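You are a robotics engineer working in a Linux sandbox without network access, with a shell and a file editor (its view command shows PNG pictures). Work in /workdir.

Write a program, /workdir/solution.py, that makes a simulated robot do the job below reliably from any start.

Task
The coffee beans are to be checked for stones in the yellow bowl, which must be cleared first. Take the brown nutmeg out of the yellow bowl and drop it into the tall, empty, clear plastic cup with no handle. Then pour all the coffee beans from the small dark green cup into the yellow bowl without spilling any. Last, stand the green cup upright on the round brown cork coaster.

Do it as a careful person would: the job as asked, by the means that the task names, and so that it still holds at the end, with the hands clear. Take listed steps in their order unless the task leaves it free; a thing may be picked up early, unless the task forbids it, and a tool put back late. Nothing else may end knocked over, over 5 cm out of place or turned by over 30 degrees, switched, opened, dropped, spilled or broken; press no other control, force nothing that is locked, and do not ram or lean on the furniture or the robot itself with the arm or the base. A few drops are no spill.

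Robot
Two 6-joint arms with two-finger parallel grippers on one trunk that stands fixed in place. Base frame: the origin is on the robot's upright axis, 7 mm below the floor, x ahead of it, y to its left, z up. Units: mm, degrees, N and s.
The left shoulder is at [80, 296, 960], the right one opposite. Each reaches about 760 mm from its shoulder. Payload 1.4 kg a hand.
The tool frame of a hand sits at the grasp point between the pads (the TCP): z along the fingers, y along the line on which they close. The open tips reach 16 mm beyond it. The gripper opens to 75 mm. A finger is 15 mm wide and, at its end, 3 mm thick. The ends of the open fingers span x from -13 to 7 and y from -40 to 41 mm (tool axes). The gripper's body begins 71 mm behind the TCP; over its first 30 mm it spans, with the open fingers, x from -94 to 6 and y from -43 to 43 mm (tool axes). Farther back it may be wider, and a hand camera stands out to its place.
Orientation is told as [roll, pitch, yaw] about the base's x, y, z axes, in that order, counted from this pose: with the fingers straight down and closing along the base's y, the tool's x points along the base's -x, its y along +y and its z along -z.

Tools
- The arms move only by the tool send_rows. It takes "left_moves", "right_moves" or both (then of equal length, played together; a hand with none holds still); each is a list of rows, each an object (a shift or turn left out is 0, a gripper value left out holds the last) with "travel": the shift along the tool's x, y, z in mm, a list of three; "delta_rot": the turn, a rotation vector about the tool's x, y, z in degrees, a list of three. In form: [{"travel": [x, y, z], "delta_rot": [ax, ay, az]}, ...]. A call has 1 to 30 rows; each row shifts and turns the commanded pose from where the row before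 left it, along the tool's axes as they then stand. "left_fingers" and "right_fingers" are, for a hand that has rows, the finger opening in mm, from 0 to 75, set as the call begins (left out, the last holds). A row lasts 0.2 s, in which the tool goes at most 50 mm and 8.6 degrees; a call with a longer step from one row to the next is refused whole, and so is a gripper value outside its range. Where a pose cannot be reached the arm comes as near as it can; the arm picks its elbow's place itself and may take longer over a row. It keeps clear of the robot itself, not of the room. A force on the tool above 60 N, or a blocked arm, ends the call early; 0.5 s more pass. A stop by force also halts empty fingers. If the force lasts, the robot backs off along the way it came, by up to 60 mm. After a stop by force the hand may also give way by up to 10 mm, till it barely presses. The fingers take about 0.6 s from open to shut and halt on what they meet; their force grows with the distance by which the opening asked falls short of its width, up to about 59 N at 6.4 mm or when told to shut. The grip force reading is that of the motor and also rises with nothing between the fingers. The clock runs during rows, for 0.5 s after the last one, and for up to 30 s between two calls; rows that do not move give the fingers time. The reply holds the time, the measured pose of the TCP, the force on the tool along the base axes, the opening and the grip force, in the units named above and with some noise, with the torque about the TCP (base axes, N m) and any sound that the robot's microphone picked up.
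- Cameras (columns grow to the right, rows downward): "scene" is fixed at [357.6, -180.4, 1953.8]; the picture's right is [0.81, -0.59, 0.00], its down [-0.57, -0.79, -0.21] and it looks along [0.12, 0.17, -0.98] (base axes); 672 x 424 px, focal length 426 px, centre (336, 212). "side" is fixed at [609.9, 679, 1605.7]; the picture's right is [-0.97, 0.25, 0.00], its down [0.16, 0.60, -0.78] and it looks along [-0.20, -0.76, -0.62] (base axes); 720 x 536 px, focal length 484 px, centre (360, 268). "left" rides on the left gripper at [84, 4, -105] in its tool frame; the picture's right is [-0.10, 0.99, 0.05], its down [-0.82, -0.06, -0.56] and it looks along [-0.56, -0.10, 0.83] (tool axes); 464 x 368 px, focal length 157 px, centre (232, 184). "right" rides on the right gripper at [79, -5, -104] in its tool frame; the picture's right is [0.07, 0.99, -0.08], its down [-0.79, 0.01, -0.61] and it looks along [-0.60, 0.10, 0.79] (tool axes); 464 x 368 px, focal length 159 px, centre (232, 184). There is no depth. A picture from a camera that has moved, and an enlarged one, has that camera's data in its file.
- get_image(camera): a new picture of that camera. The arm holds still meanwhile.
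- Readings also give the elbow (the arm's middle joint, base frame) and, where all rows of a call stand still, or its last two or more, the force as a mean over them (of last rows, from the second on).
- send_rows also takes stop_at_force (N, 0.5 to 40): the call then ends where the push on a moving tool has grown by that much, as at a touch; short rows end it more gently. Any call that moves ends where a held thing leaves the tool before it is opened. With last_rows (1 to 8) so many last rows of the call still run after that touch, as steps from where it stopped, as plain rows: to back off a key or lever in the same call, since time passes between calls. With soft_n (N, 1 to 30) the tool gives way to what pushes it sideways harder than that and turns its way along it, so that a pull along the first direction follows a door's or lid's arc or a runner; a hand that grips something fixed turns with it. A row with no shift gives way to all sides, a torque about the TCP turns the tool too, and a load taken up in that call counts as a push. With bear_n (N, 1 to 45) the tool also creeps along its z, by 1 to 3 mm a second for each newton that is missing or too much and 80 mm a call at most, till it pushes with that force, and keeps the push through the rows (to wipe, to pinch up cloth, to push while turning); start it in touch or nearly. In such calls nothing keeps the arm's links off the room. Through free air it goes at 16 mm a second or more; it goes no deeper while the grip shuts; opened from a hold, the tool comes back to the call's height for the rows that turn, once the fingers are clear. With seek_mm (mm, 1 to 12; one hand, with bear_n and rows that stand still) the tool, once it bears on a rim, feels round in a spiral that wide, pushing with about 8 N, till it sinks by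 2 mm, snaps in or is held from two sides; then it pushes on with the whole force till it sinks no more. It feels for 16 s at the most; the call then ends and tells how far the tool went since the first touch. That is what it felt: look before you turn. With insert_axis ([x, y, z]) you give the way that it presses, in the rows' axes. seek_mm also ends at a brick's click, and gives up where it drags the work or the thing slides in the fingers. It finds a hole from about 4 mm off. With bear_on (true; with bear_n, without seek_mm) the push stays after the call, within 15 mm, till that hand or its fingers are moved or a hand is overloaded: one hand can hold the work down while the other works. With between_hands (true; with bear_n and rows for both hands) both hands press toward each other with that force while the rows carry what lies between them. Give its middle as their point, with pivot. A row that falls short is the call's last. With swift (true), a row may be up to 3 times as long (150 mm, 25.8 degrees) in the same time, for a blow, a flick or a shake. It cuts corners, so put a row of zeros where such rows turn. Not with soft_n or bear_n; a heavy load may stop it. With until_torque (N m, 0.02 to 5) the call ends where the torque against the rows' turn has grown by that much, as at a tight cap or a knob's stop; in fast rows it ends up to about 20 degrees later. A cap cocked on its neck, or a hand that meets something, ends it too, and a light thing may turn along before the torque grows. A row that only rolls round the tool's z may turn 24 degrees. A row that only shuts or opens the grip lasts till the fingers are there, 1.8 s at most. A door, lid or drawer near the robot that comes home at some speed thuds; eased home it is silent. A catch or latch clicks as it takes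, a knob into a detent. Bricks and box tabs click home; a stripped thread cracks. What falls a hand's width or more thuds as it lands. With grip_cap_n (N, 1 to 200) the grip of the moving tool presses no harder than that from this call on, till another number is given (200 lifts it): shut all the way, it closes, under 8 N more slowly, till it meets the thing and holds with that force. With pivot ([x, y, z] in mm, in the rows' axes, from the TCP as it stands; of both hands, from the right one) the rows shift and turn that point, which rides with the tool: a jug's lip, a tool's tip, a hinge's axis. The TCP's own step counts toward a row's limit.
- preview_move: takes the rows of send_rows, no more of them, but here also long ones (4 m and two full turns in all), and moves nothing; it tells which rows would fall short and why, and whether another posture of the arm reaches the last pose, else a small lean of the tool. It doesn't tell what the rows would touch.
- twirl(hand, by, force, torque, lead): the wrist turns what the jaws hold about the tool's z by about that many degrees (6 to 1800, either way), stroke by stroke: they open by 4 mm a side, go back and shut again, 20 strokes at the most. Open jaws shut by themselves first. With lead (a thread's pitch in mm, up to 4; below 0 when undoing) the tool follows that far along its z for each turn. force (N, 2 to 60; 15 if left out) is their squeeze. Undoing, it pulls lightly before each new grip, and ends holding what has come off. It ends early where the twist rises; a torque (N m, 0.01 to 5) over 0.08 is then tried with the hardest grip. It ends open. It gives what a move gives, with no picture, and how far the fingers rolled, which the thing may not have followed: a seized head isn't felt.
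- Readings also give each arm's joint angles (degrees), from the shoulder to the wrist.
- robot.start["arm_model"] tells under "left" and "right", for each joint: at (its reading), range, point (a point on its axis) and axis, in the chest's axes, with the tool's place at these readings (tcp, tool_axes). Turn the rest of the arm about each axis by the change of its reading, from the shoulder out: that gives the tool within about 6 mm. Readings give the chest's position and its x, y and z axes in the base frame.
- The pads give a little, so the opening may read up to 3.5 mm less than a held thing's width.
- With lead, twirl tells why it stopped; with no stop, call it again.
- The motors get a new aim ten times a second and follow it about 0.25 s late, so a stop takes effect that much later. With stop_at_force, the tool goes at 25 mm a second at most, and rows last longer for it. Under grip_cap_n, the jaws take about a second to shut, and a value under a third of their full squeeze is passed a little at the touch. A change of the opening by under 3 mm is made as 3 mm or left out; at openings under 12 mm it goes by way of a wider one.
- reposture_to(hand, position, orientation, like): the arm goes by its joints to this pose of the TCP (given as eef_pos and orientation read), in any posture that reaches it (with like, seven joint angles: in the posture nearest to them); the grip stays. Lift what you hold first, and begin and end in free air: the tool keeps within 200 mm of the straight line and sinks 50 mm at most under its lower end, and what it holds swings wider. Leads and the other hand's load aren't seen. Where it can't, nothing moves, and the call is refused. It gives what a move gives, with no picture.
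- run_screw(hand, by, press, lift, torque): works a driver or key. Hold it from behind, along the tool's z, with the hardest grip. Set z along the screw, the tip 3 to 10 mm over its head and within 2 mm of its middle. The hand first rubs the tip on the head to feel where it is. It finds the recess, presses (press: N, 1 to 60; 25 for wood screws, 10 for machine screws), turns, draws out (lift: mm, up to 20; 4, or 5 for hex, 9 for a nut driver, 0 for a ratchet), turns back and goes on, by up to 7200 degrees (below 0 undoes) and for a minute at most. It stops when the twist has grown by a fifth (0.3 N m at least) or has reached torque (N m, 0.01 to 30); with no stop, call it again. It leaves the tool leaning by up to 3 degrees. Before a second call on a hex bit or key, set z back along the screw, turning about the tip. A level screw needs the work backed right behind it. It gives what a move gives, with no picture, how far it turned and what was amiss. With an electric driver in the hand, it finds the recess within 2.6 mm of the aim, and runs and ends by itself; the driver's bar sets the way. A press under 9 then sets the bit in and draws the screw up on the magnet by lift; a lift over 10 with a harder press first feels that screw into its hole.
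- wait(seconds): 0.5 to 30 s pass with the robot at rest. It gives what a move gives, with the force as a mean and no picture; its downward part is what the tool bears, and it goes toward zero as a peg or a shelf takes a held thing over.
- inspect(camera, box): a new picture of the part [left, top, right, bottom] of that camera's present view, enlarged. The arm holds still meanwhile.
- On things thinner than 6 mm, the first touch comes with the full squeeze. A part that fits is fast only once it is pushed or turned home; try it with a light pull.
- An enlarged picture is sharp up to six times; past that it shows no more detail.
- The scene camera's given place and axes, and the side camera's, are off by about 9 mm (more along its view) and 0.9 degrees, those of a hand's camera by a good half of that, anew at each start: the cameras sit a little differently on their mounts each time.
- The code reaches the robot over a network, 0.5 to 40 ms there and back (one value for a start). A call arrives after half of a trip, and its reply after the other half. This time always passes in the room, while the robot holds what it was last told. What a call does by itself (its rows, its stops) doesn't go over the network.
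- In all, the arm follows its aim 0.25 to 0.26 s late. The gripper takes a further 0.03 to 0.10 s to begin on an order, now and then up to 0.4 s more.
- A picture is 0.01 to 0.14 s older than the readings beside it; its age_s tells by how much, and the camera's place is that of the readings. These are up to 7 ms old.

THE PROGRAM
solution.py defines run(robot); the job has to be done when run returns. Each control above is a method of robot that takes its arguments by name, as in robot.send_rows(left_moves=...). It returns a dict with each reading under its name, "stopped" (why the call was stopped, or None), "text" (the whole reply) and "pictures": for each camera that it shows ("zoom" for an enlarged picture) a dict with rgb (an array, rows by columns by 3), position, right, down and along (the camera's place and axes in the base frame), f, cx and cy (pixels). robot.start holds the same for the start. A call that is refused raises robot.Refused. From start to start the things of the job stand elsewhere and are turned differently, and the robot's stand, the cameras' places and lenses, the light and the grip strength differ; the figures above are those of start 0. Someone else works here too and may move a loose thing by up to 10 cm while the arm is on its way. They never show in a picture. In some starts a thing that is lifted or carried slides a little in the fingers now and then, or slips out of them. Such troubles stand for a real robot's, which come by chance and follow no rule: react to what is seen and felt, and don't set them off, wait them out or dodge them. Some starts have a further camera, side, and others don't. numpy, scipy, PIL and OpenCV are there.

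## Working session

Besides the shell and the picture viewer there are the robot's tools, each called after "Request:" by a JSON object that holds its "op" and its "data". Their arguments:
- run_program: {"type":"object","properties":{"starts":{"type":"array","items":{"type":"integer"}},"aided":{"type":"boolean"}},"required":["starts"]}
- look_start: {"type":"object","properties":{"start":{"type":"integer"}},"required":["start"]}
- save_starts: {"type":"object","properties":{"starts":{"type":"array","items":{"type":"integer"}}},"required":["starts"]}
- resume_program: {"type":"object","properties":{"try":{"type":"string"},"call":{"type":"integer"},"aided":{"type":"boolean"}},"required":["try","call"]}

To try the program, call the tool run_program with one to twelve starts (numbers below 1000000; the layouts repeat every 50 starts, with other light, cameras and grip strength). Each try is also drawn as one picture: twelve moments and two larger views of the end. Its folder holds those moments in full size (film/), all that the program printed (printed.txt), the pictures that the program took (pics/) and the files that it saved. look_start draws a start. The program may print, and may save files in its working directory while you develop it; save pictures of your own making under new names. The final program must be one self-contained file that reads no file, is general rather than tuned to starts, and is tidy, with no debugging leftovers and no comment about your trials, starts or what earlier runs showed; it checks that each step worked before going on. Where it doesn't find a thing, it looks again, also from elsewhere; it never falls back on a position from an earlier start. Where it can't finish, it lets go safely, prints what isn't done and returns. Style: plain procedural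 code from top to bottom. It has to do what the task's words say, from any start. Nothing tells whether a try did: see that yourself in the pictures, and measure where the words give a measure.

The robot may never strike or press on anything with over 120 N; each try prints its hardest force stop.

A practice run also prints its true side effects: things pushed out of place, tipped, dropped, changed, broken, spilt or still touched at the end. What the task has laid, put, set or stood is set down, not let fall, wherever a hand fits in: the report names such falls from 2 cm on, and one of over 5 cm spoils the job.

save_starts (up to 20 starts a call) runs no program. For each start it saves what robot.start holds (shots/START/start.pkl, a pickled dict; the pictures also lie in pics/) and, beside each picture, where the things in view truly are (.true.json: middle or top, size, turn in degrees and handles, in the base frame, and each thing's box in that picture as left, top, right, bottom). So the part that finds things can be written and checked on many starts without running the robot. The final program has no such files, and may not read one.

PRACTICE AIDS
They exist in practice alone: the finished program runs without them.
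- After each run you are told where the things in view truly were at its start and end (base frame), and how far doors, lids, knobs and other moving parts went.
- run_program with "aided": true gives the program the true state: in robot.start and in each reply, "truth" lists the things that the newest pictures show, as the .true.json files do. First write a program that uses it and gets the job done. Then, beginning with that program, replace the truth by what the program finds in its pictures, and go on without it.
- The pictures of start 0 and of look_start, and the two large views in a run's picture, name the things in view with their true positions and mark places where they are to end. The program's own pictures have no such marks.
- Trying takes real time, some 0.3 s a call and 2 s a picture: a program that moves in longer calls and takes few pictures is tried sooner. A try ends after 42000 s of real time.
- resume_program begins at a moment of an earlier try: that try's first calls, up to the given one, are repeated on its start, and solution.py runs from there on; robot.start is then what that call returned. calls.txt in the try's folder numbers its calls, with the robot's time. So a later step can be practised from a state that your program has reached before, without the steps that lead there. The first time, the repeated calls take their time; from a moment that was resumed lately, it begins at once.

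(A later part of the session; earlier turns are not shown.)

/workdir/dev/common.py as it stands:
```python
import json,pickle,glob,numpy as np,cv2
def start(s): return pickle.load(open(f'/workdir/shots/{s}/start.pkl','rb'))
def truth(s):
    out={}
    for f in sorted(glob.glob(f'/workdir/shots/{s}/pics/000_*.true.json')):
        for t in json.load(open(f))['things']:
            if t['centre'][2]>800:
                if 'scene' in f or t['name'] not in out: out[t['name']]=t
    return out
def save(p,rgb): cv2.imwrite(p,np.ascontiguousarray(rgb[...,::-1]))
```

View /workdir/dev/m0.png

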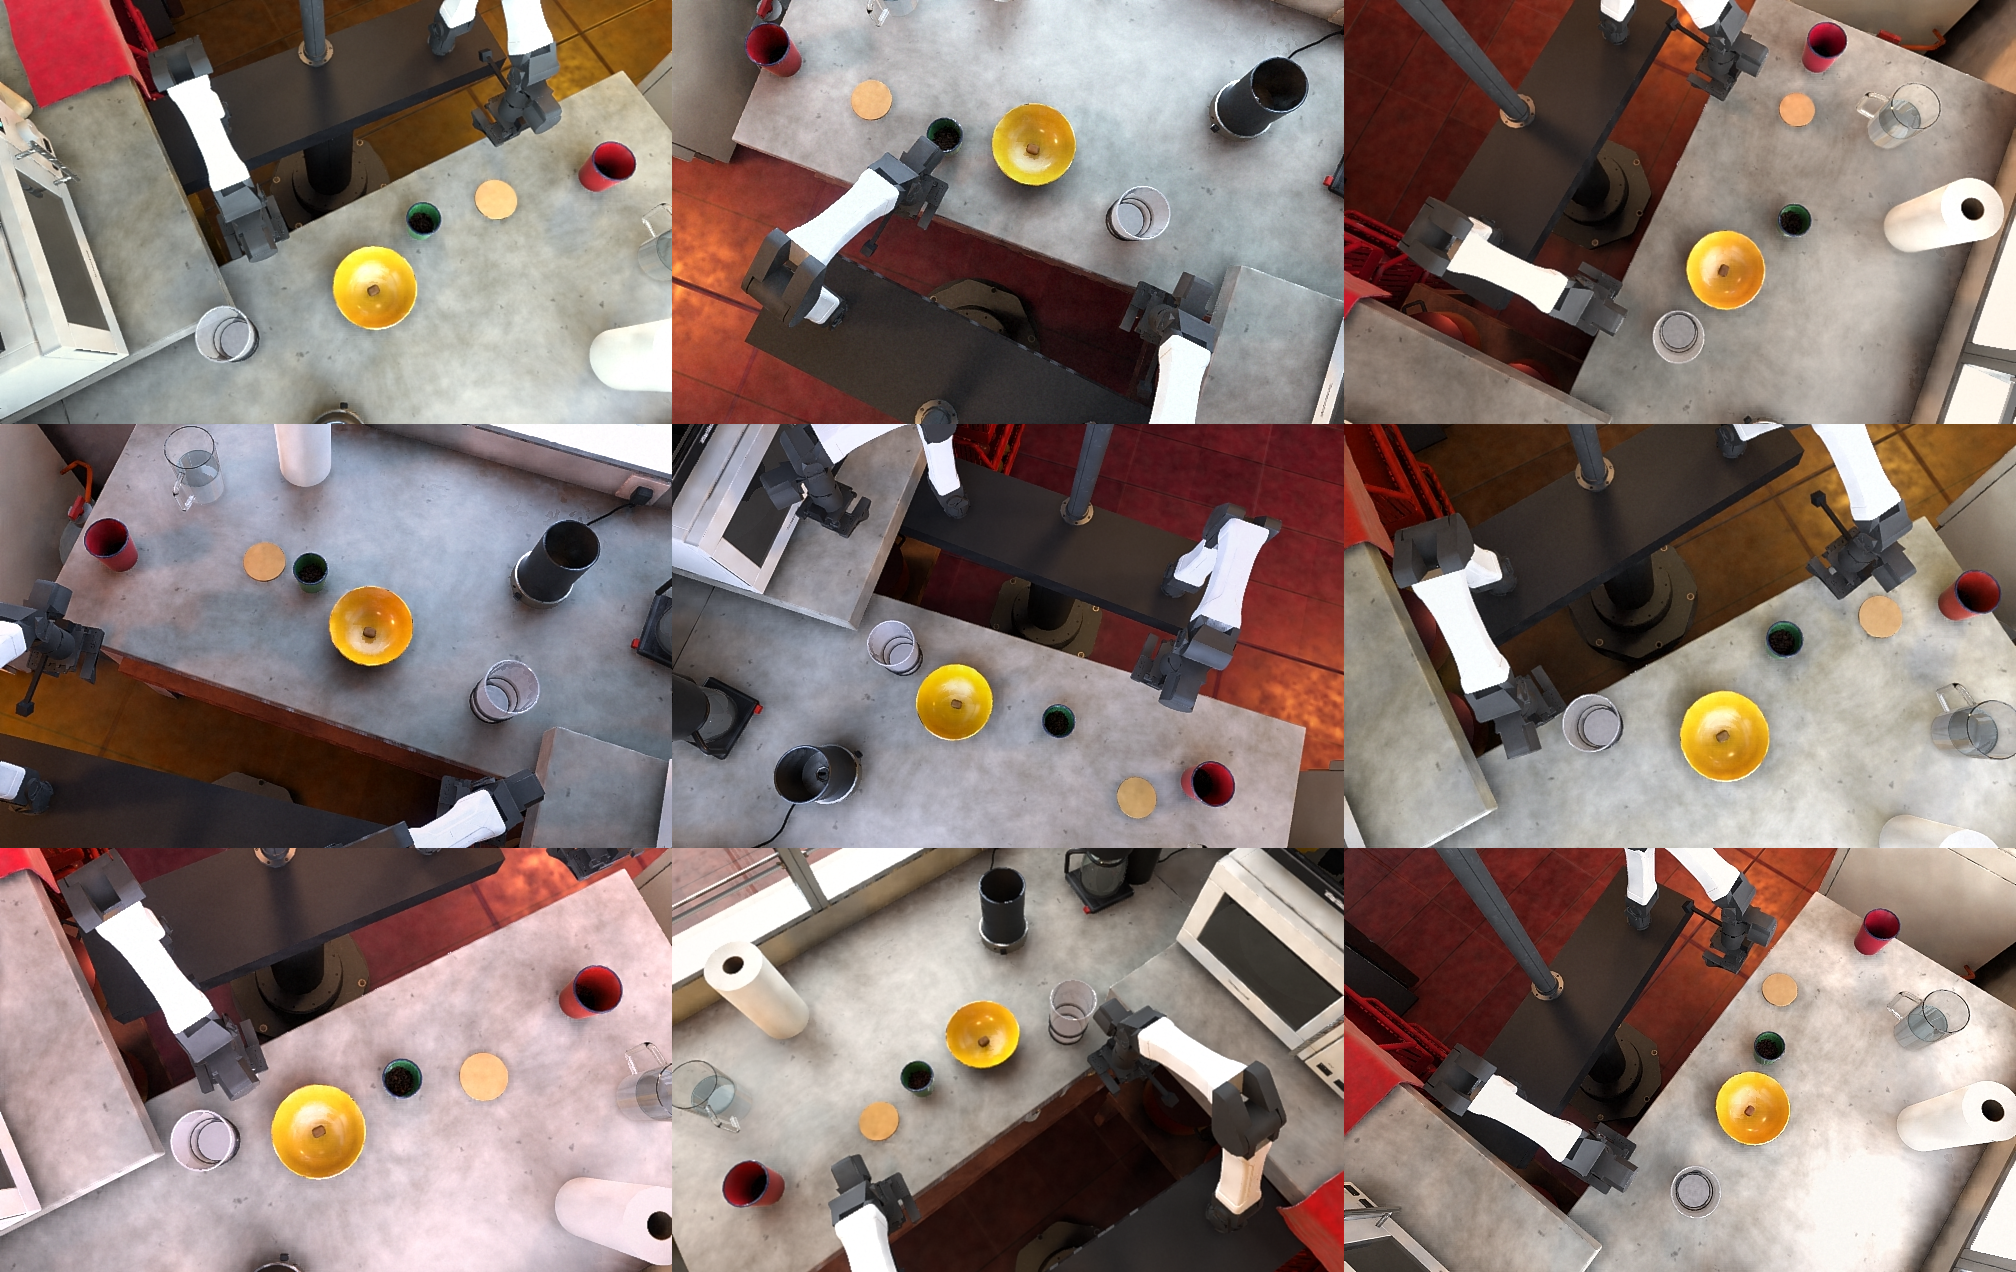

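```bash
cd /workdir; cat > solution.py <<'E'
import numpy as np, pickle, time
from scipy.spatial.transform import Rotation as Rot
R0=np.diag([-1.,1,-1])
def pose(r,h): return np.array(r[h+'_eef_pos']), Rot.from_euler('xyz',r[h+'_orientation'],degrees=True).as_matrix()@R0
def run(robot):
    log=[]
    cmd={h:pose(robot.start,h) for h in ('left','right')}
    def go(h,p,rpy,**kw):
        R=Rot.from_euler('xyz',rpy,degrees=True).as_matrix()@R0
        p0,Ra=cmd[h]; p=np.array(p,float)
        rv=Rot.from_matrix(Ra.T@R).as_rotvec()
        n=int(max(np.linalg.norm(p-p0)/30,np.degrees(np.linalg.norm(rv))/6))+1
        rows=[];Rc=Ra
        for i in range(n):
            rows.append({'travel':(Rc.T@(p-p0)/n).tolist(),'delta_rot':np.degrees(rv/n).tolist()}); Rc=Rc@Rot.from_rotvec(rv/n).as_matrix()
        t=time.time()
        r=robot.send_rows(**{h+'_moves':rows},**kw); cmd[h]=(p,R)
        print('go',h,p,rpy,'->',r['t'],r[h+'_eef_pos'],r[h+'_orientation'],r[h+'_joint angles'],r[h+'_wrist_force'],r['stopped'],list(r['pictures']),round(time.time()-t,2))
        log.append(r); return r
    r=go('left',[300,244,1050],[0,0,0]); print(r['text']); print(r.keys())
    go('left',[300,244,1050],[0,0,0])
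    go('left',[300,244,1050],[0,0,0])
    go('left',[302,246,1052],[0,0,0])
    go('left',[304,248,1054],[0,0,0])
    go('left',[306,250,1056],[0,0,0])
    go('right',[300,-300,1100],[0,0,0])
    go('left',[480,175,1050],[0,-45,-17])
    r=robot.get_image(camera='left'); log.append(r); print(r['text']); print(r.get('truth'))
    log.append(robot.get_image(camera='side'))
    r=robot.inspect(camera='side',box=[290,340,390,420]); log.append(r); print({k:v for k,v in r['pictures']['zoom'].items() if k!='rgb'}, r['pictures']['zoom']['rgb'].shape)
    log.append(robot.inspect(camera='side',box=[210,180,380,335]))
    log.append(robot.inspect(camera='scene',box=[320,160,460,310]))
    go('left',[470,176,975],[0,-45,-17])
    log.append(robot.get_image(camera='left'))
    log.append(robot.get_image(camera='side'))
    log.append(robot.get_image(camera='scene'))
    r=robot.preview_move(left_moves=[{'travel':[-200,0,200]}]); print(r)
    pickle.dump(log,open('log.pkl','wb'))
E
```

```text
(no output)
```

Request:
{"op": "run_program", "data": {"starts": [0], "aided": true}}

```text
start 0: the program ran to its end; ended at 11 s after 18 calls; force stops 0; side effects: none; picture: runs/004_start0/film.png
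truly, at the start (base frame, mm): nutmeg middle [557.0, -72.0, 901.0], turned -86.0 degrees; shaker cup middle [544.0, -274.0, 962.0], turned -107.0 degrees; coffee bean cup middle [514.0, 162.0, 920.0], turned -68.0 degrees; yellow bowl middle [557.0, -72.0, 918.0], turned -86.0 degrees; coaster middle [652.0, 246.0, 890.0], turned 74.0 degrees; tall glass middle [437.0, 216.0, 655.0], turned -17.0 degrees; tall glass middle [427.0, 128.0, 655.0], turned 3.0 degrees; glass middle [465.0, -254.0, 635.0], turned 94.0 degrees; glass middle [413.0, -164.0, 635.0], turned 107.0 degrees; ramekin middle [445.0, -357.0, 610.0], turned -78.0 degrees; plate middle [474.0, 422.0, 675.0], turned -45.0 degrees; plate middle [474.0, 422.0, 669.0], turned 44.0 degrees; plate middle [474.0, 422.0, 663.0], turned -120.0 degrees; coffee tin middle [519.0, 497.0, 933.0], turned -69.0 degrees; plate middle [474.0, 423.0, 657.0], turned -22.0 degrees; plate middle [473.0, 422.0, 651.0], turned 131.0 degrees
truly, at the end (base frame, mm): nutmeg middle [557.0, -72.0, 901.0], turned -86.0 degrees; shaker cup middle [544.0, -274.0, 962.0], turned -107.0 degrees; coffee bean cup middle [514.0, 162.0, 920.0], turned -68.0 degrees; yellow bowl middle [557.0, -72.0, 918.0], turned -86.0 degrees; coaster middle [652.0, 246.0, 890.0], turned 74.0 degrees; tall glass middle [437.0, 216.0, 655.0], turned -17.0 degrees; tall glass middle [427.0, 128.0, 655.0], turned 3.0 degrees; coffee tin middle [519.0, 497.0, 933.0], turned -69.0 degrees; microwave door middle [308.0, -617.0, 1113.0], turned to 0.0 degrees (shut 0.0, open 100.0); glass middle [432.0, 38.0, 635.0], turned -30.0 degrees; plate middle [474.0, 422.0, 675.0], turned -45.0 degrees; plate middle [474.0, 422.0, 669.0], turned 44.0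 degrees; plate middle [474.0, 422.0, 663.0], turned -120.0 degrees; plate middle [474.0, 423.0, 657.0], turned -22.0 degrees; plate middle [473.0, 422.0, 651.0], turned 131.0 degrees; clear jug middle [716.0, 478.0, 962.0], turned -176.0 degrees
truly, parts that move: microwave door turns from 0 (shut) to 100 (open) degrees: 0 at the start, 0 to 0 on the way, 0 at the end; microwave stop button slides from 0 (shut) to 2 (open) mm: -0 at the start, -0 to -0 on the way, -0 at the end; microwave start button slides from 0 (shut) to 2 (open) mm: -0 at the start, -0 to -0 on the way, -0 at the end; microwave time dial turns from 0 (shut) to 330 (open) degrees: -0 at the start, -0 to -0 on the way, -0 at the end
rom here)', 'left hand would fall short': 'row 1 (row 1: the arm is stretched; short by 72.0 mm and 0.0 degrees; no clear posture reaches the last pose from here)', 'truth': [{'name': 'nutmeg', 'centre': [557.0, -72.0, 901.0], 'size': [27.0, 21.0, 18.0], 'yaw': -86.0, 'tilt': 0, 'foot_top_z': [891.0, 910.0]}, {'name': 'shaker cup', 'centre': [544.0, -274.0, 962.0], 'size': [100.0, 95.0, 150.0], 'yaw': -107.0, 'tilt': 0, 'foot_top_z': [887.0, 1038.0]}, {'name': 'coffee bean cup', 'centre': [514.0, 162.0, 920.0], 'size': [72.0, 68.0, 65.0], 'yaw': -68.0, 'tilt': 0, 'foot_top_z': [887.0, 953.0]}, {'name': 'yellow bowl', 'centre': [557.0, -72.0, 918.0], 'size': [170.0, 162.0, 61.0], 'yaw': -86.0, 'tilt': 0, 'foot_top_z': [887.0, 949.0]}, {'name': 'coaster', 'centre': [652.0, 246.0, 890.0], 'size': [97.0, 97.0, 6.0], 'yaw': 74.0, 'tilt': 0, 'foot_top_z': [887.0, 893.0]}, {'name': 'tall glass', 'centre': [437.0, 216.0, 655.0], 'size': [70.0, 70.0, 135.0], 'yaw': -17.0, 'tilt': 0, 'foot_top_z': [587.0, 723.0]}, {'name': 'tall glass', 'centre': [427.0, 128.0, 655.0], 'size':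 [70.0, 70.0, 135.0], 'yaw': 3.0, 'tilt': 0, 'foot_top_z': [587.0, 723.0]}, {'name': 'coffee tin', 'centre': [519.0, 497.0, 933.0], 'size': [90.0, 86.0, 90.0], 'yaw': -69.0, 'tilt': 0, 'foot_top_z': [887.0, 978.0]}, {'name': 'microwave door', 'centre': [308.0, -617.0, 1113.0], 'handles': [[140.0, -576.0, 1113.0]], 'moves': 'turns', 'axis': [0.0, 0.0, -1.0], 'pivot': [499.0, -591.0, 1107.0], 'now': 0.0, 'shut_open': [0.0, 100.0]}, {'name': 'tall glass', 'centre': [547.0, 228.0, 655.0], 'size': [70.0, 70.0, 135.0], 'yaw': 172.0, 'tilt': 0, 'foot_top_z': [587.0, 723.0]}, {'name': 'tall glass', 'centre': [560.0, 138.0, 655.0], 'size': [70.0, 70.0, 135.0], 'yaw': -53.0, 'tilt': 0, 'foot_top_z': [587.0, 723.0]}, {'name': 'tall glass', 'centre': [551.0, 50.0, 655.0], 'size': [70.0, 70.0, 135.0], 'yaw': 34.0, 'tilt': 0, 'foot_top_z': [587.0, 723.0]}, {'name': 'glass', 'centre': [432.0, 38.0, 635.0], 'size': [70.0, 70.0, 95.0], 'yaw': -30.0, 'tilt': 0, 'foot_top_z': [587.0, 683.0]}, {'name': 'plate', 'centre': [474.0, 422.0, 675.0], 'size': [230.0, 230.0, 24.0], 'yaw': -45.0, 'tilt': 0, 'foot_top_z': [662.0, 687.0]}, {'name': 'plate', 'centre': [474.0, 422.0, 669.0], 'size': [230.0, 230.0, 24.0], 'yaw': 44.0, 'tilt': 0, 'foot_top_z': [657.0, 682.0]}, {'name': 'plate', 'centre': [474.0, 422.0, 663.0], 'size': [230.0, 230.0, 24.0], 'yaw': -120.0, 'tilt': 0, 'foot_top_z': [651.0, 676.0]}], 'pictures': {}}
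```

```bash
cd /workdir/runs/004_start0; ls . pics; cut -c1-420 printed.txt; cat calls.txt | cut -c1-150
```

```text
.:
calls.txt
film
film.png
log.pkl
pics
printed.txt
solution.py

pics:
000_left.json
000_left.png
000_right.json
000_right.png
000_scene.json
000_scene.png
000_side.json
000_side.png
010_left.json
010_left.png
011_side.json
011_side.png
012_zoom.json
012_zoom.png
013_zoom.json
013_zoom.png
014_zoom.json
014_zoom.png
017_left.json
017_left.png
018_side.json
018_side.png
019_scene.json
019_scene.png
go left [ 300.  244. 1050.] [0, 0, 0] -> 1.8 [299.7, 244.7, 1033.0] [-0.5, -0.3, 0.0] [10.8, 4.4, 0.0, 87.8, 87.4, 89.6, 10.8] [-3.2, 1.8, -2.8] None [] 1.95
t: 1.8
left_eef_pos: [299.7, 244.7, 1033.0]
left_orientation: [-0.5, -0.3, 0.0]
left_wrist_force: [-3.2, 1.8, -2.8]
left_wrist_torque: [-0.04, -0.02, -0.01]
left_width: 74.9
left_grasp_force: 0.0
left_joint angles: [10.8, 4.4, 0.0, 87.8, 87.4, 89.6, 10.8]
left_elbow: [99.7, 292.1, 1223.1]
left hand out of reach, approached as far as the arm can: row 6 (row 6: joint 4 at its end (1 is at the shoulder); short by 16.0 mm and 0.0 degrees)
right_eef_pos: [306.6, -299.2, 884.5]
right_orientation: [-0.3, -0.3, 0.7]
right_wrist_force: [-0.7, 0.0, -0.3]
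right_wrist_torque: [-0.01, 0.04, -0.01]
right_width: 74.9
right_grasp_force: 0.1
right_joint angles: [0.4, 7.9, 0.0, 118.3, 53.5, 90.3, -0.3]
right_elbow: [117.2, -300.3, 1221.0]
left joints allow a turn about the tool's z of: [130.0, -110.0]
chest position: [0.0, -0.0, 960.0]
chest axes: [[1.0, 0.0, 0.0], [0.0, 1.0, 0.0], [0.0, 0.0, 1.0]]
dict_keys(['stopped', 'text', 't', 'left_eef_pos', 'left_orientation', 'left_wrist_force', 'left_wrist_torque', 'left_width', 'left_grasp_force', 'left_joint angles', 'left_elbow', 'left hand out of reach, approached as far as the arm can', 'right_eef_pos', 'right_orientation', 'right_wrist_force', 'right_wrist_torque', 'right_width', 'right_grasp_force', 'right_joint angles', 'right_elbow', "left joints allow a turn
go left [ 300.  244. 1050.] [0, 0, 0] -> 2.5 [299.7, 244.7, 1033.0] [-0.5, -0.3, 0.0] [10.8, 4.4, 0.0, 87.8, 87.4, 89.6, 10.8] [-3.3, 1.5, -2.4] None [] 0.74
go left [ 300.  244. 1050.] [0, 0, 0] -> 3.2 [299.7, 244.7, 1033.0] [-0.5, -0.3, 0.0] [10.8, 4.4, 0.0, 87.8, 87.4, 89.6, 10.8] [-3.3, 1.4, -2.3] None [] 0.75
go left [ 302.  246. 1052.] [0, 0, 0] -> 3.9 [302.2, 245.5, 1033.6] [-0.4, -0.2, 0.1] [10.6, 5.0, 0.0, 87.1, 87.7, 89.6, 10.6] [-2.8, -0.3, -2.6] None [] 0.84
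go left [ 304.  248. 1054.] [0, 0, 0] -> 4.7 [302.2, 245.4, 1033.6] [-0.4, -0.2, 0.1] [10.6, 5.0, 0.0, 87.1, 87.7, 89.6, 10.6] [-3.0, 0.7, -2.4] None [] 0.76
go left [ 306.  250. 1056.] [0, 0, 0] -> 5.4 [302.4, 247.0, 1033.8] [-0.3, -0.2, 0.1] [10.3, 5.0, 0.0, 87.0, 87.7, 89.7, 10.5] [-2.9, -0.7, -2.5] None [] 0.79
go right [ 300. -300. 1100.] [0, 0, 0] -> 7.3 [301.9, -299.6, 1033.5] [-0.2, -0.3, 0.5] [0.2, 3.8, 0.0, 88.3, 87.5, 90.2, -0.3] [-5.3, 1.6, -4.3] None [] 2.18
go left [ 480.  175. 1050.] [0, -45, -17] -> 9.5 [477.8, 175.3, 1036.6] [-0.2, -45.4, -16.1] [16.6, 5.2, 0.0, 95.5, 33.9, 90.1, 0.4] [-0.6, 0.2, 1.3] None [] 2.36
taken
[{'name': 'nutmeg', 'centre': [557.0, -72.0, 901.0], 'size': [27.0, 21.0, 18.0], 'yaw': -86.0, 'tilt': 0, 'foot_top_z': [891.0, 910.0]}, {'name': 'shaker cup', 'centre': [544.0, -274.0, 962.0], 'size': [100.0, 95.0, 150.0], 'yaw': -107.0, 'tilt': 0, 'foot_top_z': [887.0, 1038.0]}, {'name': 'coffee bean cup', 'centre': [514.0, 162.0, 920.0], 'size': [72.0, 68.0, 65.0], 'yaw': -68.0, 'tilt': 0, 'foot_top_z': [887.0, 95
{'position': array([ 609.9,  679. , 1605.7]), 'right': array([-0.9678,  0.2517,  0.    ]), 'down': array([ 0.1563,  0.6009, -0.7839]), 'along': array([-0.1973, -0.7587, -0.6208]), 'f': 3241.5, 'cx': 494.0, 'cy': -482.4, 'age_s': 0.023} (536, 720, 3)
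go left [470. 176. 975.] [0, -45, -17] -> 10.9 [470.4, 176.3, 960.5] [-0.2, -45.5, -16.3] [16.9, 5.1, 0.0, 113.0, 16.3, 90.2, 0.4] [4.1, -1.3, 2.4] None [] 1.46
{'stopped': None, 'text': 'left hand would fall short: row 1 (row 1: the arm is stretched; short by 72.0 mm and 0.0 degrees; no clear posture reaches the last pose from here)', 'left hand would fall short': 'row 1 (row 1: the arm is stretched; short by 72.0 mm and 0.0 degrees; no clear posture reaches the last pose from here)', 'truth': [{'name': 'nutmeg', 'centre': [557.0, -72.0, 901.0], 'size': [27.0, 21.0, 18.0], 
1 1.8 s send_rows
2 2.5 s send_rows
3 3.2 s send_rows
4 3.9 s send_rows
5 4.7 s send_rows
6 5.4 s send_rows
7 7.3 s send_rows
8 9.5 s send_rows
9 9.5 s get_image
10 9.5 s get_image
11 9.6 s inspect
12 9.6 s inspect
13 9.7 s inspect
14 10.9 s send_rows
15 10.9 s get_image
16 11.0 s get_image
17 11.0 s get_image
18 11.1 s preview_move
```

```bash
cd /workdir/dev; cat > mont.py <<'E'
import sys,cv2,numpy as np
out,cols,w=sys.argv[1],int(sys.argv[2]),int(sys.argv[3])
ims=[cv2.imread(f) for f in sys.argv[4:]]
ims=[cv2.resize(i,(w,int(i.shape[0]*w/i.shape[1])),interpolation=cv2.INTER_AREA if w<i.shape[1] else cv2.INTER_CUBIC) for i in ims]
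h=max(i.shape[0] for i in ims)
ims=[np.vstack([i,np.zeros((h-i.shape[0],w,3),np.uint8)]) for i in ims]
for i,f in zip(ims,sys.argv[4:]): cv2.putText(i,'/'.join(f.split('/')[-3::2])[-30:],(3,12),0,0.4,(255,0,255),1)
while len(ims)%cols: ims.append(np.zeros_like(ims[0]))
cv2.imwrite(out,np.vstack([np.hstack(ims[i:i+cols]) for i in range(0,len(ims),cols)]))
E
P=../runs/004_start0/pics; python3 mont.py m.png 3 660 $P/010_left.png $P/012_zoom.png $P/013_zoom.png $P/014_zoom.png $P/017_left.png $P/018_side.png
```

```text
(no output)
```

View /workdir/dev/m.png

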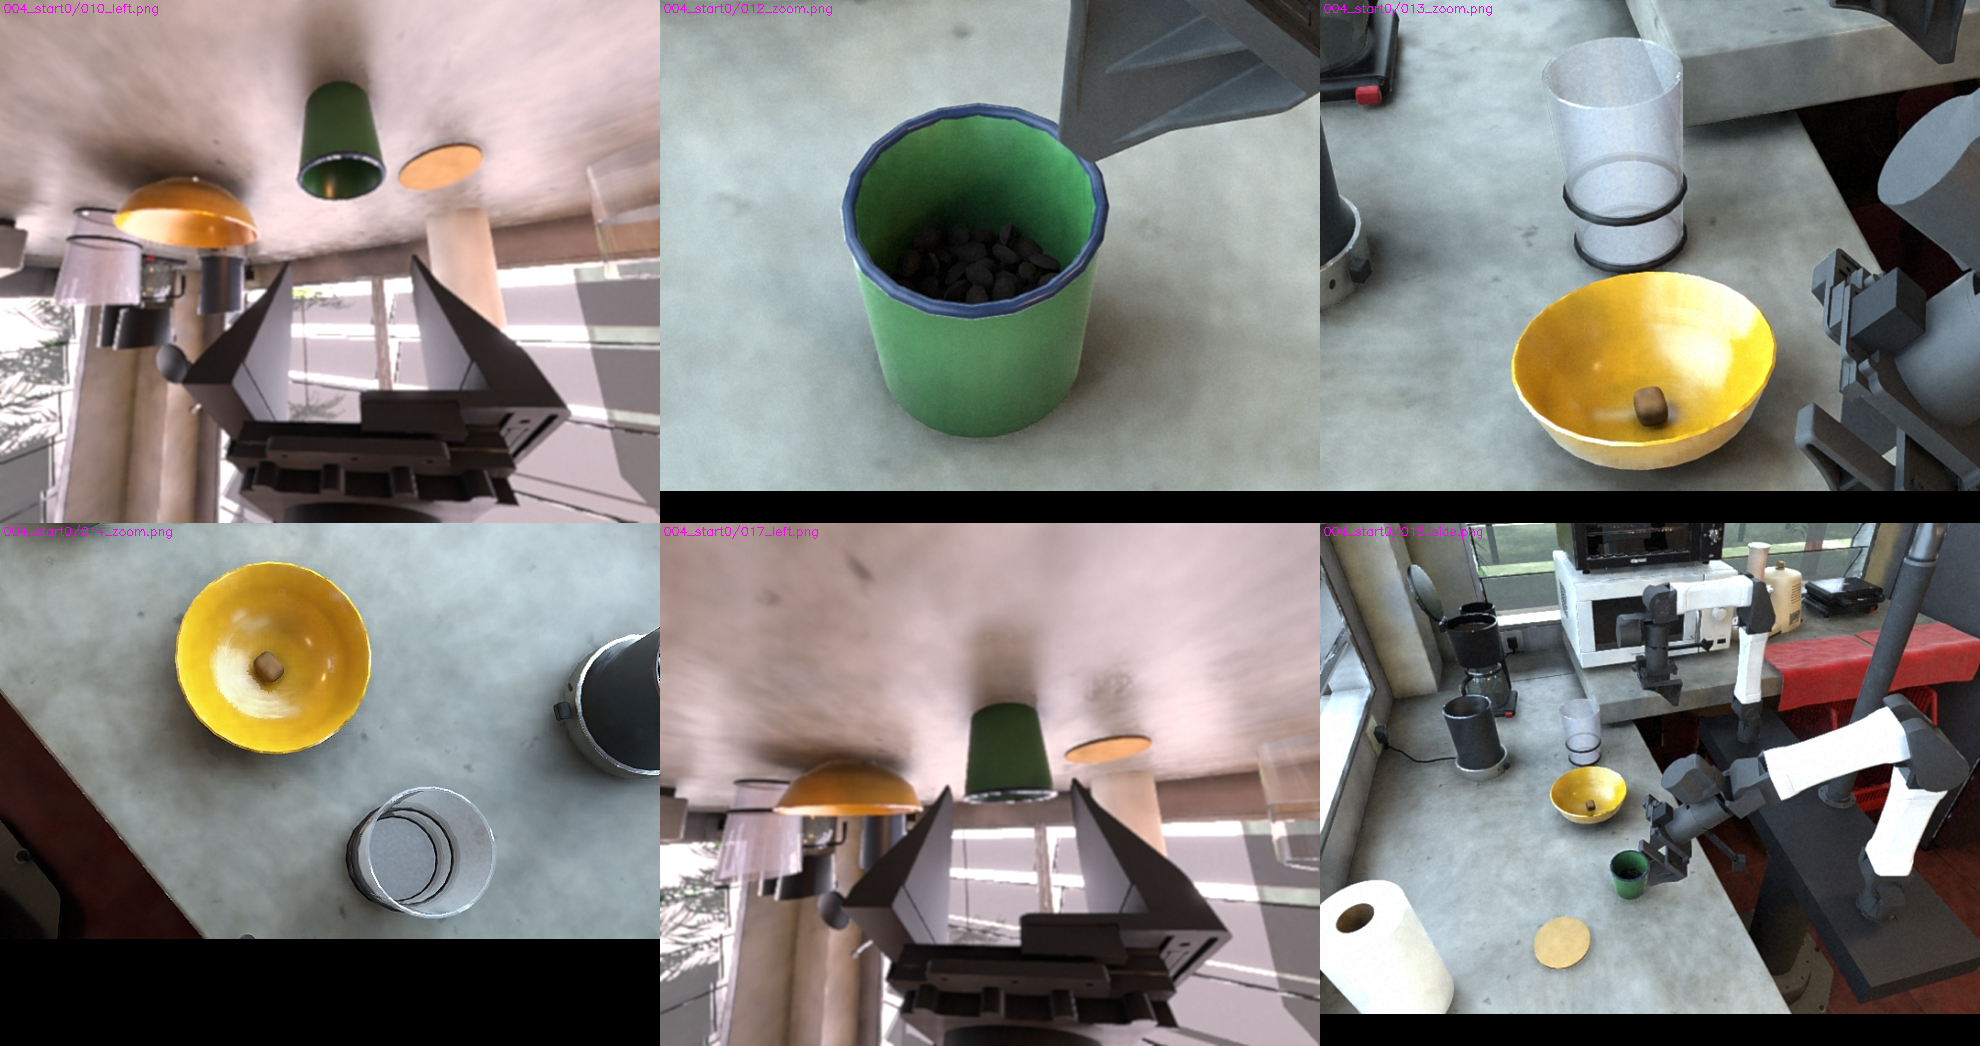

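```bash
cd /workdir/dev; cat > shape.py <<'E'
from common import *
from scipy.optimize import least_squares
log=pickle.load(open('../runs/004_start0/log.pkl','rb'))
pics=[(k,p) for r in log for k,p in r['pictures'].items()]
def proj(c,P):
    d=np.asarray(P)-c['position']; z=d@c['along']
    return np.stack([c['cx']+c['f']*(d@c['right'])/z,c['cy']+c['f']*(d@c['down'])/z],-1)
def circ(x,y,z,r,n=200):
    a=np.linspace(0,2*np.pi,n); return np.stack([x+r*np.cos(a),y+r*np.sin(a),z+0*a],1)
if __name__=='__main__':
    a=pics[1][1]['rgb'];b=pics[2][1]['rgb'];c=pics[3][1]['rgb']
    print([k for k,p in pics])
    def grid(im,x0,y0,x1,y1,s):
        o=cv2.resize(im[y0:y1,x0:x1],None,fx=s,fy=s,interpolation=cv2.INTER_CUBIC)
        return o
    A=grid(b,170,80,520,510,2);B=grid(c,180,20,520,520,2)
    save('m.png',np.hstack([np.vstack([A,np.zeros((140,700,3),np.uint8)]),B]))
E
python3 shape.py
python3 -c "
from common import *
for s in [0,3,6,18,57]:
    d=start(s)
    for h in ['left','right']:
        from scipy.spatial.transform import Rotation as Rot
        R=Rot.from_euler('xyz',d[h+'_orientation'],degrees=True).as_matrix()@np.diag([-1,1,-1]);c=d['pictures'][h]
        print(s,h,np.round(R.T@(c['position']-d[h+'_eef_pos']),1),np.round(R.T@c['along'],2),np.round(R.T@c['right'],2),c['f'],d[h+'_joint angles'],d[h+'_orientation'])
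for s in range(50):
    d=start(s); print(s,[int(v) for v in d['left_eef_pos']+d['left_orientation']+d['right_eef_pos']+d['right_orientation']],end=' | ')
"
```

```text
['left', 'side', 'zoom', 'zoom', 'zoom', 'left', 'side', 'scene']
0 left [  84.6    5.2 -105. ] [-0.56 -0.1   0.82] [-0.1   0.99  0.05] 157.3 [10.9, 7.6, 0.0, 118.7, 53.7, 89.6, 10.9] [-0.4, 0.0, 0.0]
0 right [  79.6   -4.8 -103.9] [-0.61  0.11  0.79] [ 0.07  0.99 -0.08] 158.8 [0.4, 7.9, 0.0, 118.3, 53.5, 90.3, -0.3] [-0.3, -0.3, 0.7]
3 left [  76.6   11.3 -101.7] [-0.55 -0.02  0.83] [-0.03  1.   -0.  ] 170.5 [0.3, 7.8, 0.0, 118.2, 53.9, 90.6, -0.3] [0.6, -0.2, -0.6]
3 right [  80.3   -4.8 -101.2] [-0.55 -0.01  0.83] [0.12 0.99 0.08] 184.7 [0.1, 7.8, 0.0, 118.4, 53.4, 89.6, -0.3] [0.4, -0.3, 0.3]
6 left [  87.1   11.1 -106.2] [-0.58  0.    0.81] [-0.11  0.99 -0.08] 156.1 [-0.5, 26.8, 0.0, 93.2, 59.7, 89.9, -0.3] [-0.1, -0.3, 0.2]
6 right [  78.6   -5.9 -104. ] [-0.64  0.1   0.76] [ 0.07  0.99 -0.07] 178.8 [-15.4, 7.3, 0.0, 119.1, 53.2, 89.7, -16.0] [0.2, -0.6, 0.7]
18 left [  76.4    9.4 -101.8] [-0.61 -0.02  0.79] [-0.07  1.   -0.03] 189.8 [0.3, 4.8, 0.0, 87.5, 87.7, 90.4, -0.2] [0.4, -0.1, -0.5]
18 right [  76.    -6.2 -100.3] [-0.68  0.05  0.73] [0.11 0.99 0.04] 189.4 [-36.2, 1.4, 0.0, 90.8, 87.6, 90.4, -36.5] [-0.5, 0.1, 0.3]
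57 left [  80.6    3.3 -100.9] [-0.58 -0.02  0.82] [-0.06  1.   -0.03] 185.8 [-36.2, 1.5, 0.0, 90.9, 87.9, 89.6, -35.9] [-0.4, 0.0, 0.3]
57 right [  84.6   -8.1 -103.7] [-0.58  0.07  0.81] [ 0.02  1.   -0.07] 165.5 [11.0, 7.7, 0.0, 118.7, 53.6, 89.6, 10.9] [0.4, 0.1, 0.1]
0 [298, 244, 885, 0, 0, 0, 306, -299, 884, 0, 0, 0] | 1 [301, 300, 885, 0, 0, 0, 307, -302, 884, 0, 0, 0] | 2 [300, 245, 884, 0, 0, 0, 302, -302, 884, 0, 0, 0] | 3 [306, 300, 885, 0, 0, 0, 306, -298, 884, 0, 0, 0] | 4 [303, 301, 885, 0, 0, 0, 179, -530, 887, -1, 0, 0] | 5 [305, 300, 1032, 0, 0, 0, 238, -461, 1033, 0, 0, 0] | 6 [398, 302, 884, 0, 0, 0, 294, -376, 884, 0, 0, 0] | 7 [236, 459, 1033, 0, 0, 0, 298, -246, 883, 0, 0, 0] | 8 [393, 303, 891, 0, 0, 0, 397, -299, 884, 0, 0, 0] | 9 [302, 302, 890, 0, 0, 0, 305, -300, 884, 0, 0, 0] | 10 [306, 300, 884, 0, 0, 0, 236, -463, 1034, 0, 0, 0] | 11 [306, 299, 884, 0, 0, 0, 306, -302, 884, 0, 0, 0] | 12 [306, 302, 885, 0, 0, 0, 305, -302, 884, 0, 0, 0] | 13 [308, 302, 884, 0, 0, 0, 306, -300, 884, 0, 0, 0] | 14 [306, 300, 1033, 0, 0, 0, 237, -461, 1034, 0, 0, 0] | 15 [306, 300, 885, 0, 0, 0, 306, -297, 884, 0, 0, 0] | 16 [299, 244, 885, 0, 0, 0, 307, -297, 884, 0, 0, 0] | 17 [305, 301, 1033, 0, 0, 0, 238, -464, 1034, -1, 0, 0] | 18 [305, 300, 1032, 0, 0, 0, 236, -463, 1034, 0, 0, 0] | 19 [306, 300, 1033, 0, 0, 0, 236, -463, 1034, 0, 0, 0] | 20 [306, 300, 885, 0, 0, 0, 374, -408, 885, 0, 0, 0] | 21 [307, 300, 885, 0, 0, 0, 306, -300, 884, 0, 0, 0] | 22 [305, 297, 885, 0, 0, 0, 303, -302, 884, 0, 0, 0] | 23 [319, 299, 1032, 0, -3, 0, 237, -462, 1034, 0, 0, 0] | 24 [305, 303, 885, 0, 0, 0, 308, -300, 884, 0, 0, 0] | 25 [305, 301, 1033, 0, 0, 0, 240, -465, 1034, -1, 0, 0] | 26 [306, 302, 884, 0, 0, 0, 292, -378, 884, 0, 0, 0] | 27 [305, 301, 885, 0, 0, 0, 307,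 -301, 884, 0, 0, 0] | 28 [306, 302, 884, 0, 0, 0, 299, -246, 883, 0, 0, 0] | 29 [305, 300, 885, 0, 0, 0, 305, -299, 884, 0, 0, 0] | 30 [305, 299, 884, 0, 0, 0, 305, -300, 884, 0, 0, 0] | 31 [399, 301, 885, 0, 0, 0, 306, -302, 884, 0, 0, 0] | 32 [306, 301, 885, 0, 0, 0, 299, -244, 884, 0, 0, 0] | 33 [302, 298, 888, 0, 0, 0, 307, -297, 884, 0, 0, 0] | 34 [301, 302, 887, 0, 0, 0, 306, -300, 884, 0, 0, 0] | 35 [305, 299, 884, 0, 0, 0, 306, -298, 884, 0, 0, 0] | 36 [306, 298, 884, 0, 0, 0, 304, -299, 884, 0, 0, 0] | 37 [305, 299, 1033, 0, 0, 0, 237, -463, 1034, 0, 0, 0] | 38 [392, 300, 891, 0, 1, 0, 306, -300, 884, 0, 0, 0] | 39 [306, 298, 1032, 0, 0, 0, 238, -461, 1034, 0, 0, 0] | 40 [305, 300, 885, 0, 0, 0, 305, -298, 884, 0, 0, 0] | 41 [306, 299, 884, 0, 0, 0, 300, -246, 884, 0, 0, 0] | 42 [305, 300, 1033, 0, 0, 0, 238, -461, 1033, 0, 0, 0] | 43 [306, 299, 885, 0, 0, 0, 306, -302, 884, 0, 0, 0] | 44 [308, 299, 884, 0, 0, 0, 298, -246, 883, 0, 0, 0] | 45 [308, 297, 885, 0, 0, 0, 302, -300, 885, 0, 0, 0] | 46 [304, 298, 884, 0, 0, 0, 300, -246, 884, 0, 0, 0] | 47 [304, 302, 888, 0, 0, 0, 304, -300, 884, 0, 0, 0] | 48 [305, 299, 884, 0, 0, 0, 305, -300, 884, 0, 0, 0] | 49 [308, 302, 885, 0, 0, 0, 398, -303, 884, 0, 0, 0] | 
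```

View /workdir/dev/m.png

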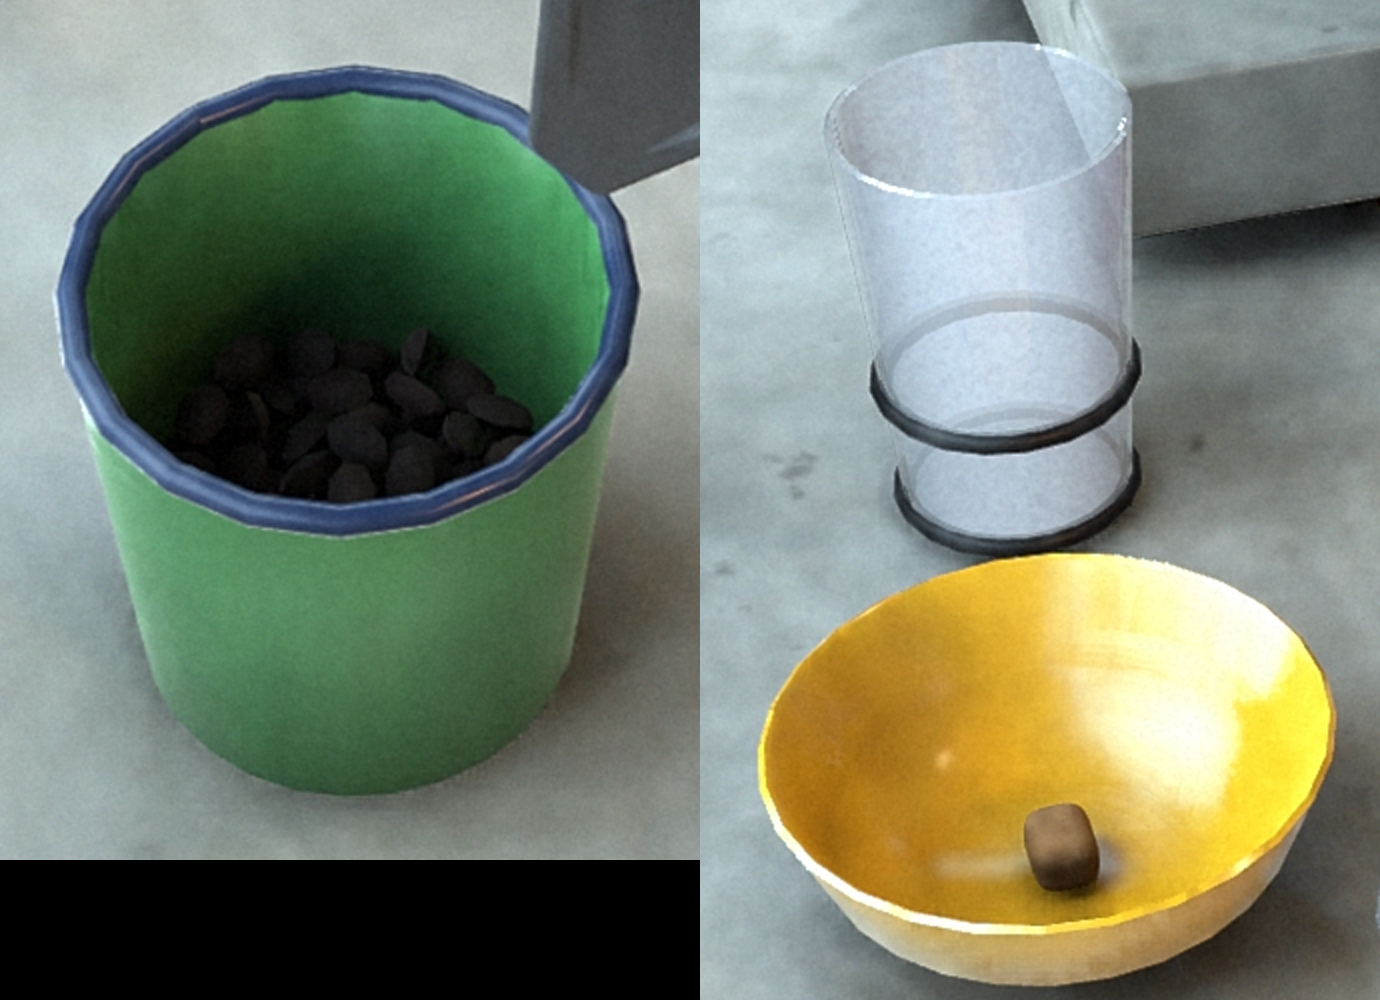

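```bash
cd /workdir/dev; cat > kin.py <<'E'
import numpy as np
import cv2
from scipy.optimize import least_squares
from scipy.spatial.transform import Rotation

UP = np.array([0.0, 0.0, 1.0])
FINGERS_DOWN = np.diag([-1.0, 1.0, -1.0])
HANDS = ("left", "right")


def turn(vector):
    """Rotation matrix of a rotation vector in degrees."""
    return Rotation.from_rotvec(np.asarray(vector, float), degrees=True).as_matrix()


def turn_of(matrix):
    """Rotation vector in degrees of a rotation matrix."""
    return Rotation.from_matrix(matrix).as_rotvec(degrees=True)


def attitude(heading, lean, roll=0.0):
    """Tool axes: fingers down, rolled about themselves, leant forward, then turned to the heading."""
    return turn([0, 0, heading]) @ turn([0, -lean, 0]) @ turn([0, 0, roll]) @ FINGERS_DOWN


def read_pose(reply, hand):
    axes = Rotation.from_euler("xyz", reply[hand + "_orientation"], degrees=True).as_matrix() @ FINGERS_DOWN
    return np.array(reply[hand + "_eef_pos"], float), axes


def build_arm(start, hand):
    """Link lengths, joint zeros and joint ranges of one arm, from the robot's own model."""
    model = start["arm_model"][hand]
    used = [i for i, axis in enumerate(model["axis"]) if any(axis)]
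    chest = np.array(start["chest position"], float)
    point = np.array(model["point"], float)[used] + chest
    axis = np.array(model["axis"], float)[used]
    tcp, axes = np.array(model["tcp"], float) + chest, np.array(model["tool_axes"], float).T
    wrist = point[5] + axis[5] * ((point[4] - point[5]) @ axis[5])
    ahead = np.cross(axis[1], UP)
    chain = [point[1], point[2], point[3], wrist]
    arm = {
        "base": np.array([point[0][0], point[0][1], point[1][2]]),
        "shoulder": (point[1] - point[0]) @ ahead,
        "links": [np.linalg.norm(np.cross(b - a, axis[1])) for a, b in zip(chain, chain[1:])],
        "wrist": axes.T @ (wrist - tcp),
        "sign": np.sign([axis[0][2], 1, 1, 1, axis[4] @ np.cross(axes[:, 2], axis[1]), axis[5] @ axes[:, 2]]),
        "zero": np.zeros(6),
        "range": np.array(model["range"], float)[used],
    }
    arm["zero"] = np.array(model["at"], float)[used] - solve_arm(arm, tcp, axes)[0]
    return arm


def solve_arm(arm, tcp, axes):
    """Joint angles, spare reach in mm, and the places of elbow, forearm's end and wrist for tool poses."""
    upper, fore, neck = arm["links"]
    wrist = tcp + axes @ arm["wrist"]
    offset = wrist - arm["base"]
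    swing = np.arctan2(offset[..., 1], offset[..., 0])
    ahead = np.stack([np.cos(swing), np.sin(swing), 0 * swing], -1)
    side = np.cross(UP, ahead)
    along = axes[..., 2]
    pitch = np.arctan2(-along[..., 2], (along * ahead).sum(-1)) + np.pi / 2
    splay = np.arcsin(np.clip((along * side).sum(-1), -1, 1))
    neck_way = ahead * np.sin(pitch)[..., None] + UP * np.cos(pitch)[..., None]
    hinge = np.cross(side, neck_way)
    roll = np.arctan2(-(axes[..., 1] * hinge).sum(-1), (axes[..., 0] * hinge).sum(-1))
    cuff = wrist - neck * neck_way
    shoulder = arm["base"] + arm["shoulder"] * ahead
    out, high = ((cuff - shoulder) * ahead).sum(-1), (cuff - shoulder)[..., 2]
    span = np.hypot(out, high)
    bend = np.arccos(np.clip((span ** 2 - upper ** 2 - fore ** 2) / (2 * upper * fore), -1, 1))
    lift = np.arctan2(out, high) - np.arctan2(fore * np.sin(bend), upper + fore * np.cos(bend))
    elbow = shoulder + upper * (ahead * np.sin(lift)[..., None] + UP * np.cos(lift)[..., None])
    angles = np.degrees(np.stack([swing, lift, bend, pitch - lift - bend, splay, roll], -1))
    return angles * arm["sign"] + arm["zero"], upper + fore - span, np.stack([elbow, cuff, wrist], -2)


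def arm_slack(arm, tcp, axes):
    """How far tool poses are from the arm's limits (degrees of a joint or mm of reach); below 0 is out of reach."""
    angles, spare, _ = solve_arm(arm, tcp, axes)
    ends = np.minimum(angles - arm["range"][:, 0], arm["range"][:, 1] - angles).min(-1)
    return np.minimum(ends, spare)
E
python3 -c "
from common import *
from kin import *
np.set_printoptions(precision=1,suppress=True)
log=pickle.load(open('../runs/004_start0/log.pkl','rb'))
for s in [0,4,5,7]:
  d=start(s)
  for h in HANDS:
    a=build_arm(d,h); print({k:np.round(v,1) for k,v in a.items() if k!='range'})
d=start(0)
for h in HANDS:
  a=build_arm(d,h)
  for r in log:
    if 't' in r and 'left_eef_pos' in r: print(solve_arm(a,*read_pose(r,h))[0],r[h+'_joint angles'])
a=build_arm(d,'left')
for z in (900,925,1080):
 for lean in (0,15,30,40,45,50,55,60,65,70):
  rs=np.arange(150,800.); P=np.stack([60+rs,300+0*rs,z+0*rs],1)
  ok=arm_slack(a,P,np.broadcast_to(attitude(0,lean),(len(rs),3,3)))>0.5
  print(z,lean,rs[ok][[0,-1]] if ok.any() else None,end='; ')
 print()
" | cut -c1-330 | awk 'NR<=8 || NR%3==0 || NR>26'
```

```text
{'base': array([ 60., 300., 960.]), 'shoulder': np.float64(20.0), 'links': array([264. , 252.3,  74.1]), 'wrist': array([ -44. ,   -0. , -166.3]), 'sign': array([-1.,  1.,  1.,  1.,  1., -1.]), 'zero': array([  0. ,   0. ,  13.8, -13.8,  90. ,   0. ])}
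{'base': array([  60., -300.,  960.]), 'shoulder': np.float64(20.0), 'links': array([264. , 252.2,  74.1]), 'wrist': array([ -44. ,    0. , -166.2]), 'sign': array([ 1.,  1.,  1.,  1., -1.,  1.]), 'zero': array([ -0. ,   0. ,  13.8, -13.8,  90. ,  -0. ])}
{'base': array([ 60., 300., 960.]), 'shoulder': np.float64(20.0), 'links': array([264. , 252.3,  74. ]), 'wrist': array([ -44. ,    0. , -166.3]), 'sign': array([-1.,  1.,  1.,  1.,  1., -1.]), 'zero': array([ -0. ,   0. ,  13.7, -13.8,  90. ,  -0. ])}
{'base': array([  60., -300.,  960.]), 'shoulder': np.float64(20.0), 'links': array([264. , 252.2,  74. ]), 'wrist': array([ -44. ,    0.1, -166.2]), 'sign': array([ 1.,  1.,  1.,  1., -1.,  1.]), 'zero': array([ -0. ,  -0. ,  13.8, -13.8,  90. ,  -0. ])}
{'base': array([ 60.2, 300. , 960. ]), 'shoulder': np.float64(20.0), 'links': array([264. , 252.2,  74. ]), 'wrist': array([ -44. ,   -0. , -166.4]), 'sign': array([-1.,  1.,  1.,  1.,  1., -1.]), 'zero': array([ -0. ,   0. ,  13.8, -13.8,  90. ,  -0. ])}
{'base': array([  60.2, -300. ,  960. ]), 'shoulder': np.float64(20.0), 'links': array([264. , 252.2,  74. ]), 'wrist': array([ -44. ,   -0. , -166.3]), 'sign': array([ 1.,  1.,  1.,  1., -1.,  1.]), 'zero': array([ -0. ,   0. ,  13.8, -13.8,  90. ,  -0. ])}
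{'base': array([ 60. , 300.1, 959.9]), 'shoulder': np.float64(20.0), 'links': array([264. , 252.2,  74. ]), 'wrist': array([ -44.1,   -0. , -166.3]), 'sign': array([-1.,  1.,  1.,  1.,  1., -1.]), 'zero': array([ -0. ,   0. ,  13.8, -13.8,  90. ,  -0. ])}
{'base': array([  60. , -299.9,  959.9]), 'shoulder': np.float64(20.0), 'links': array([264. , 252.3,  73.9]), 'wrist': array([ -44. ,    0.1, -166.3]), 'sign': array([ 1.,  1.,  1.,  1., -1.,  1.]), 'zero': array([ -0. ,   0. ,  13.8, -13.7,  90. ,  -0. ])}
[10.8  4.4 87.9 87.3 89.6 10.8] [10.8, 4.4, 0.0, 87.8, 87.4, 89.6, 10.8]
[10.6  5.  87.1 87.6 89.6 10.7] [10.6, 5.0, 0.0, 87.1, 87.7, 89.6, 10.6]
[10.3  5.  87.  87.7 89.7 10.4] [10.3, 5.0, 0.0, 87.0, 87.7, 89.7, 10.5]
[  0.4   7.9 118.4  53.4  90.3  -0.3] [0.4, 7.9, 0.0, 118.3, 53.5, 90.3, -0.3]
[  0.4   7.9 118.4  53.4  90.3  -0.3] [0.4, 7.9, 0.0, 118.3, 53.5, 90.3, -0.3]
[ 0.3  3.8 88.4 87.5 90.2 -0.2] [0.2, 3.8, 0.0, 88.3, 87.5, 90.2, -0.3]
900 0 [150. 452.]; 900 15 [150. 521.]; 900 30 [150. 588.]; 900 40 [150. 633.]; 900 45 [150. 654.]; 900 50 [150. 675.]; 900 55 [159. 694.]; 900 60 [180. 712.]; 900 65 [251. 728.]; 900 70 [291. 742.]; 
925 0 [150. 436.]; 925 15 [150. 511.]; 925 30 [150. 579.]; 925 40 [150. 625.]; 925 45 [150. 647.]; 925 50 [150. 668.]; 925 55 [150. 688.]; 925 60 [169. 706.]; 925 65 [190. 723.]; 925 70 [208. 738.]; 
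1080 0 None; 1080 15 [187. 345.]; 1080 30 [150. 480.]; 1080 40 [150. 535.]; 1080 45 [150. 562.]; 1080 50 [150. 589.]; 1080 55 [150. 615.]; 1080 60 [150. 640.]; 1080 65 [150. 663.]; 1080 70 [150. 685.]; 
```

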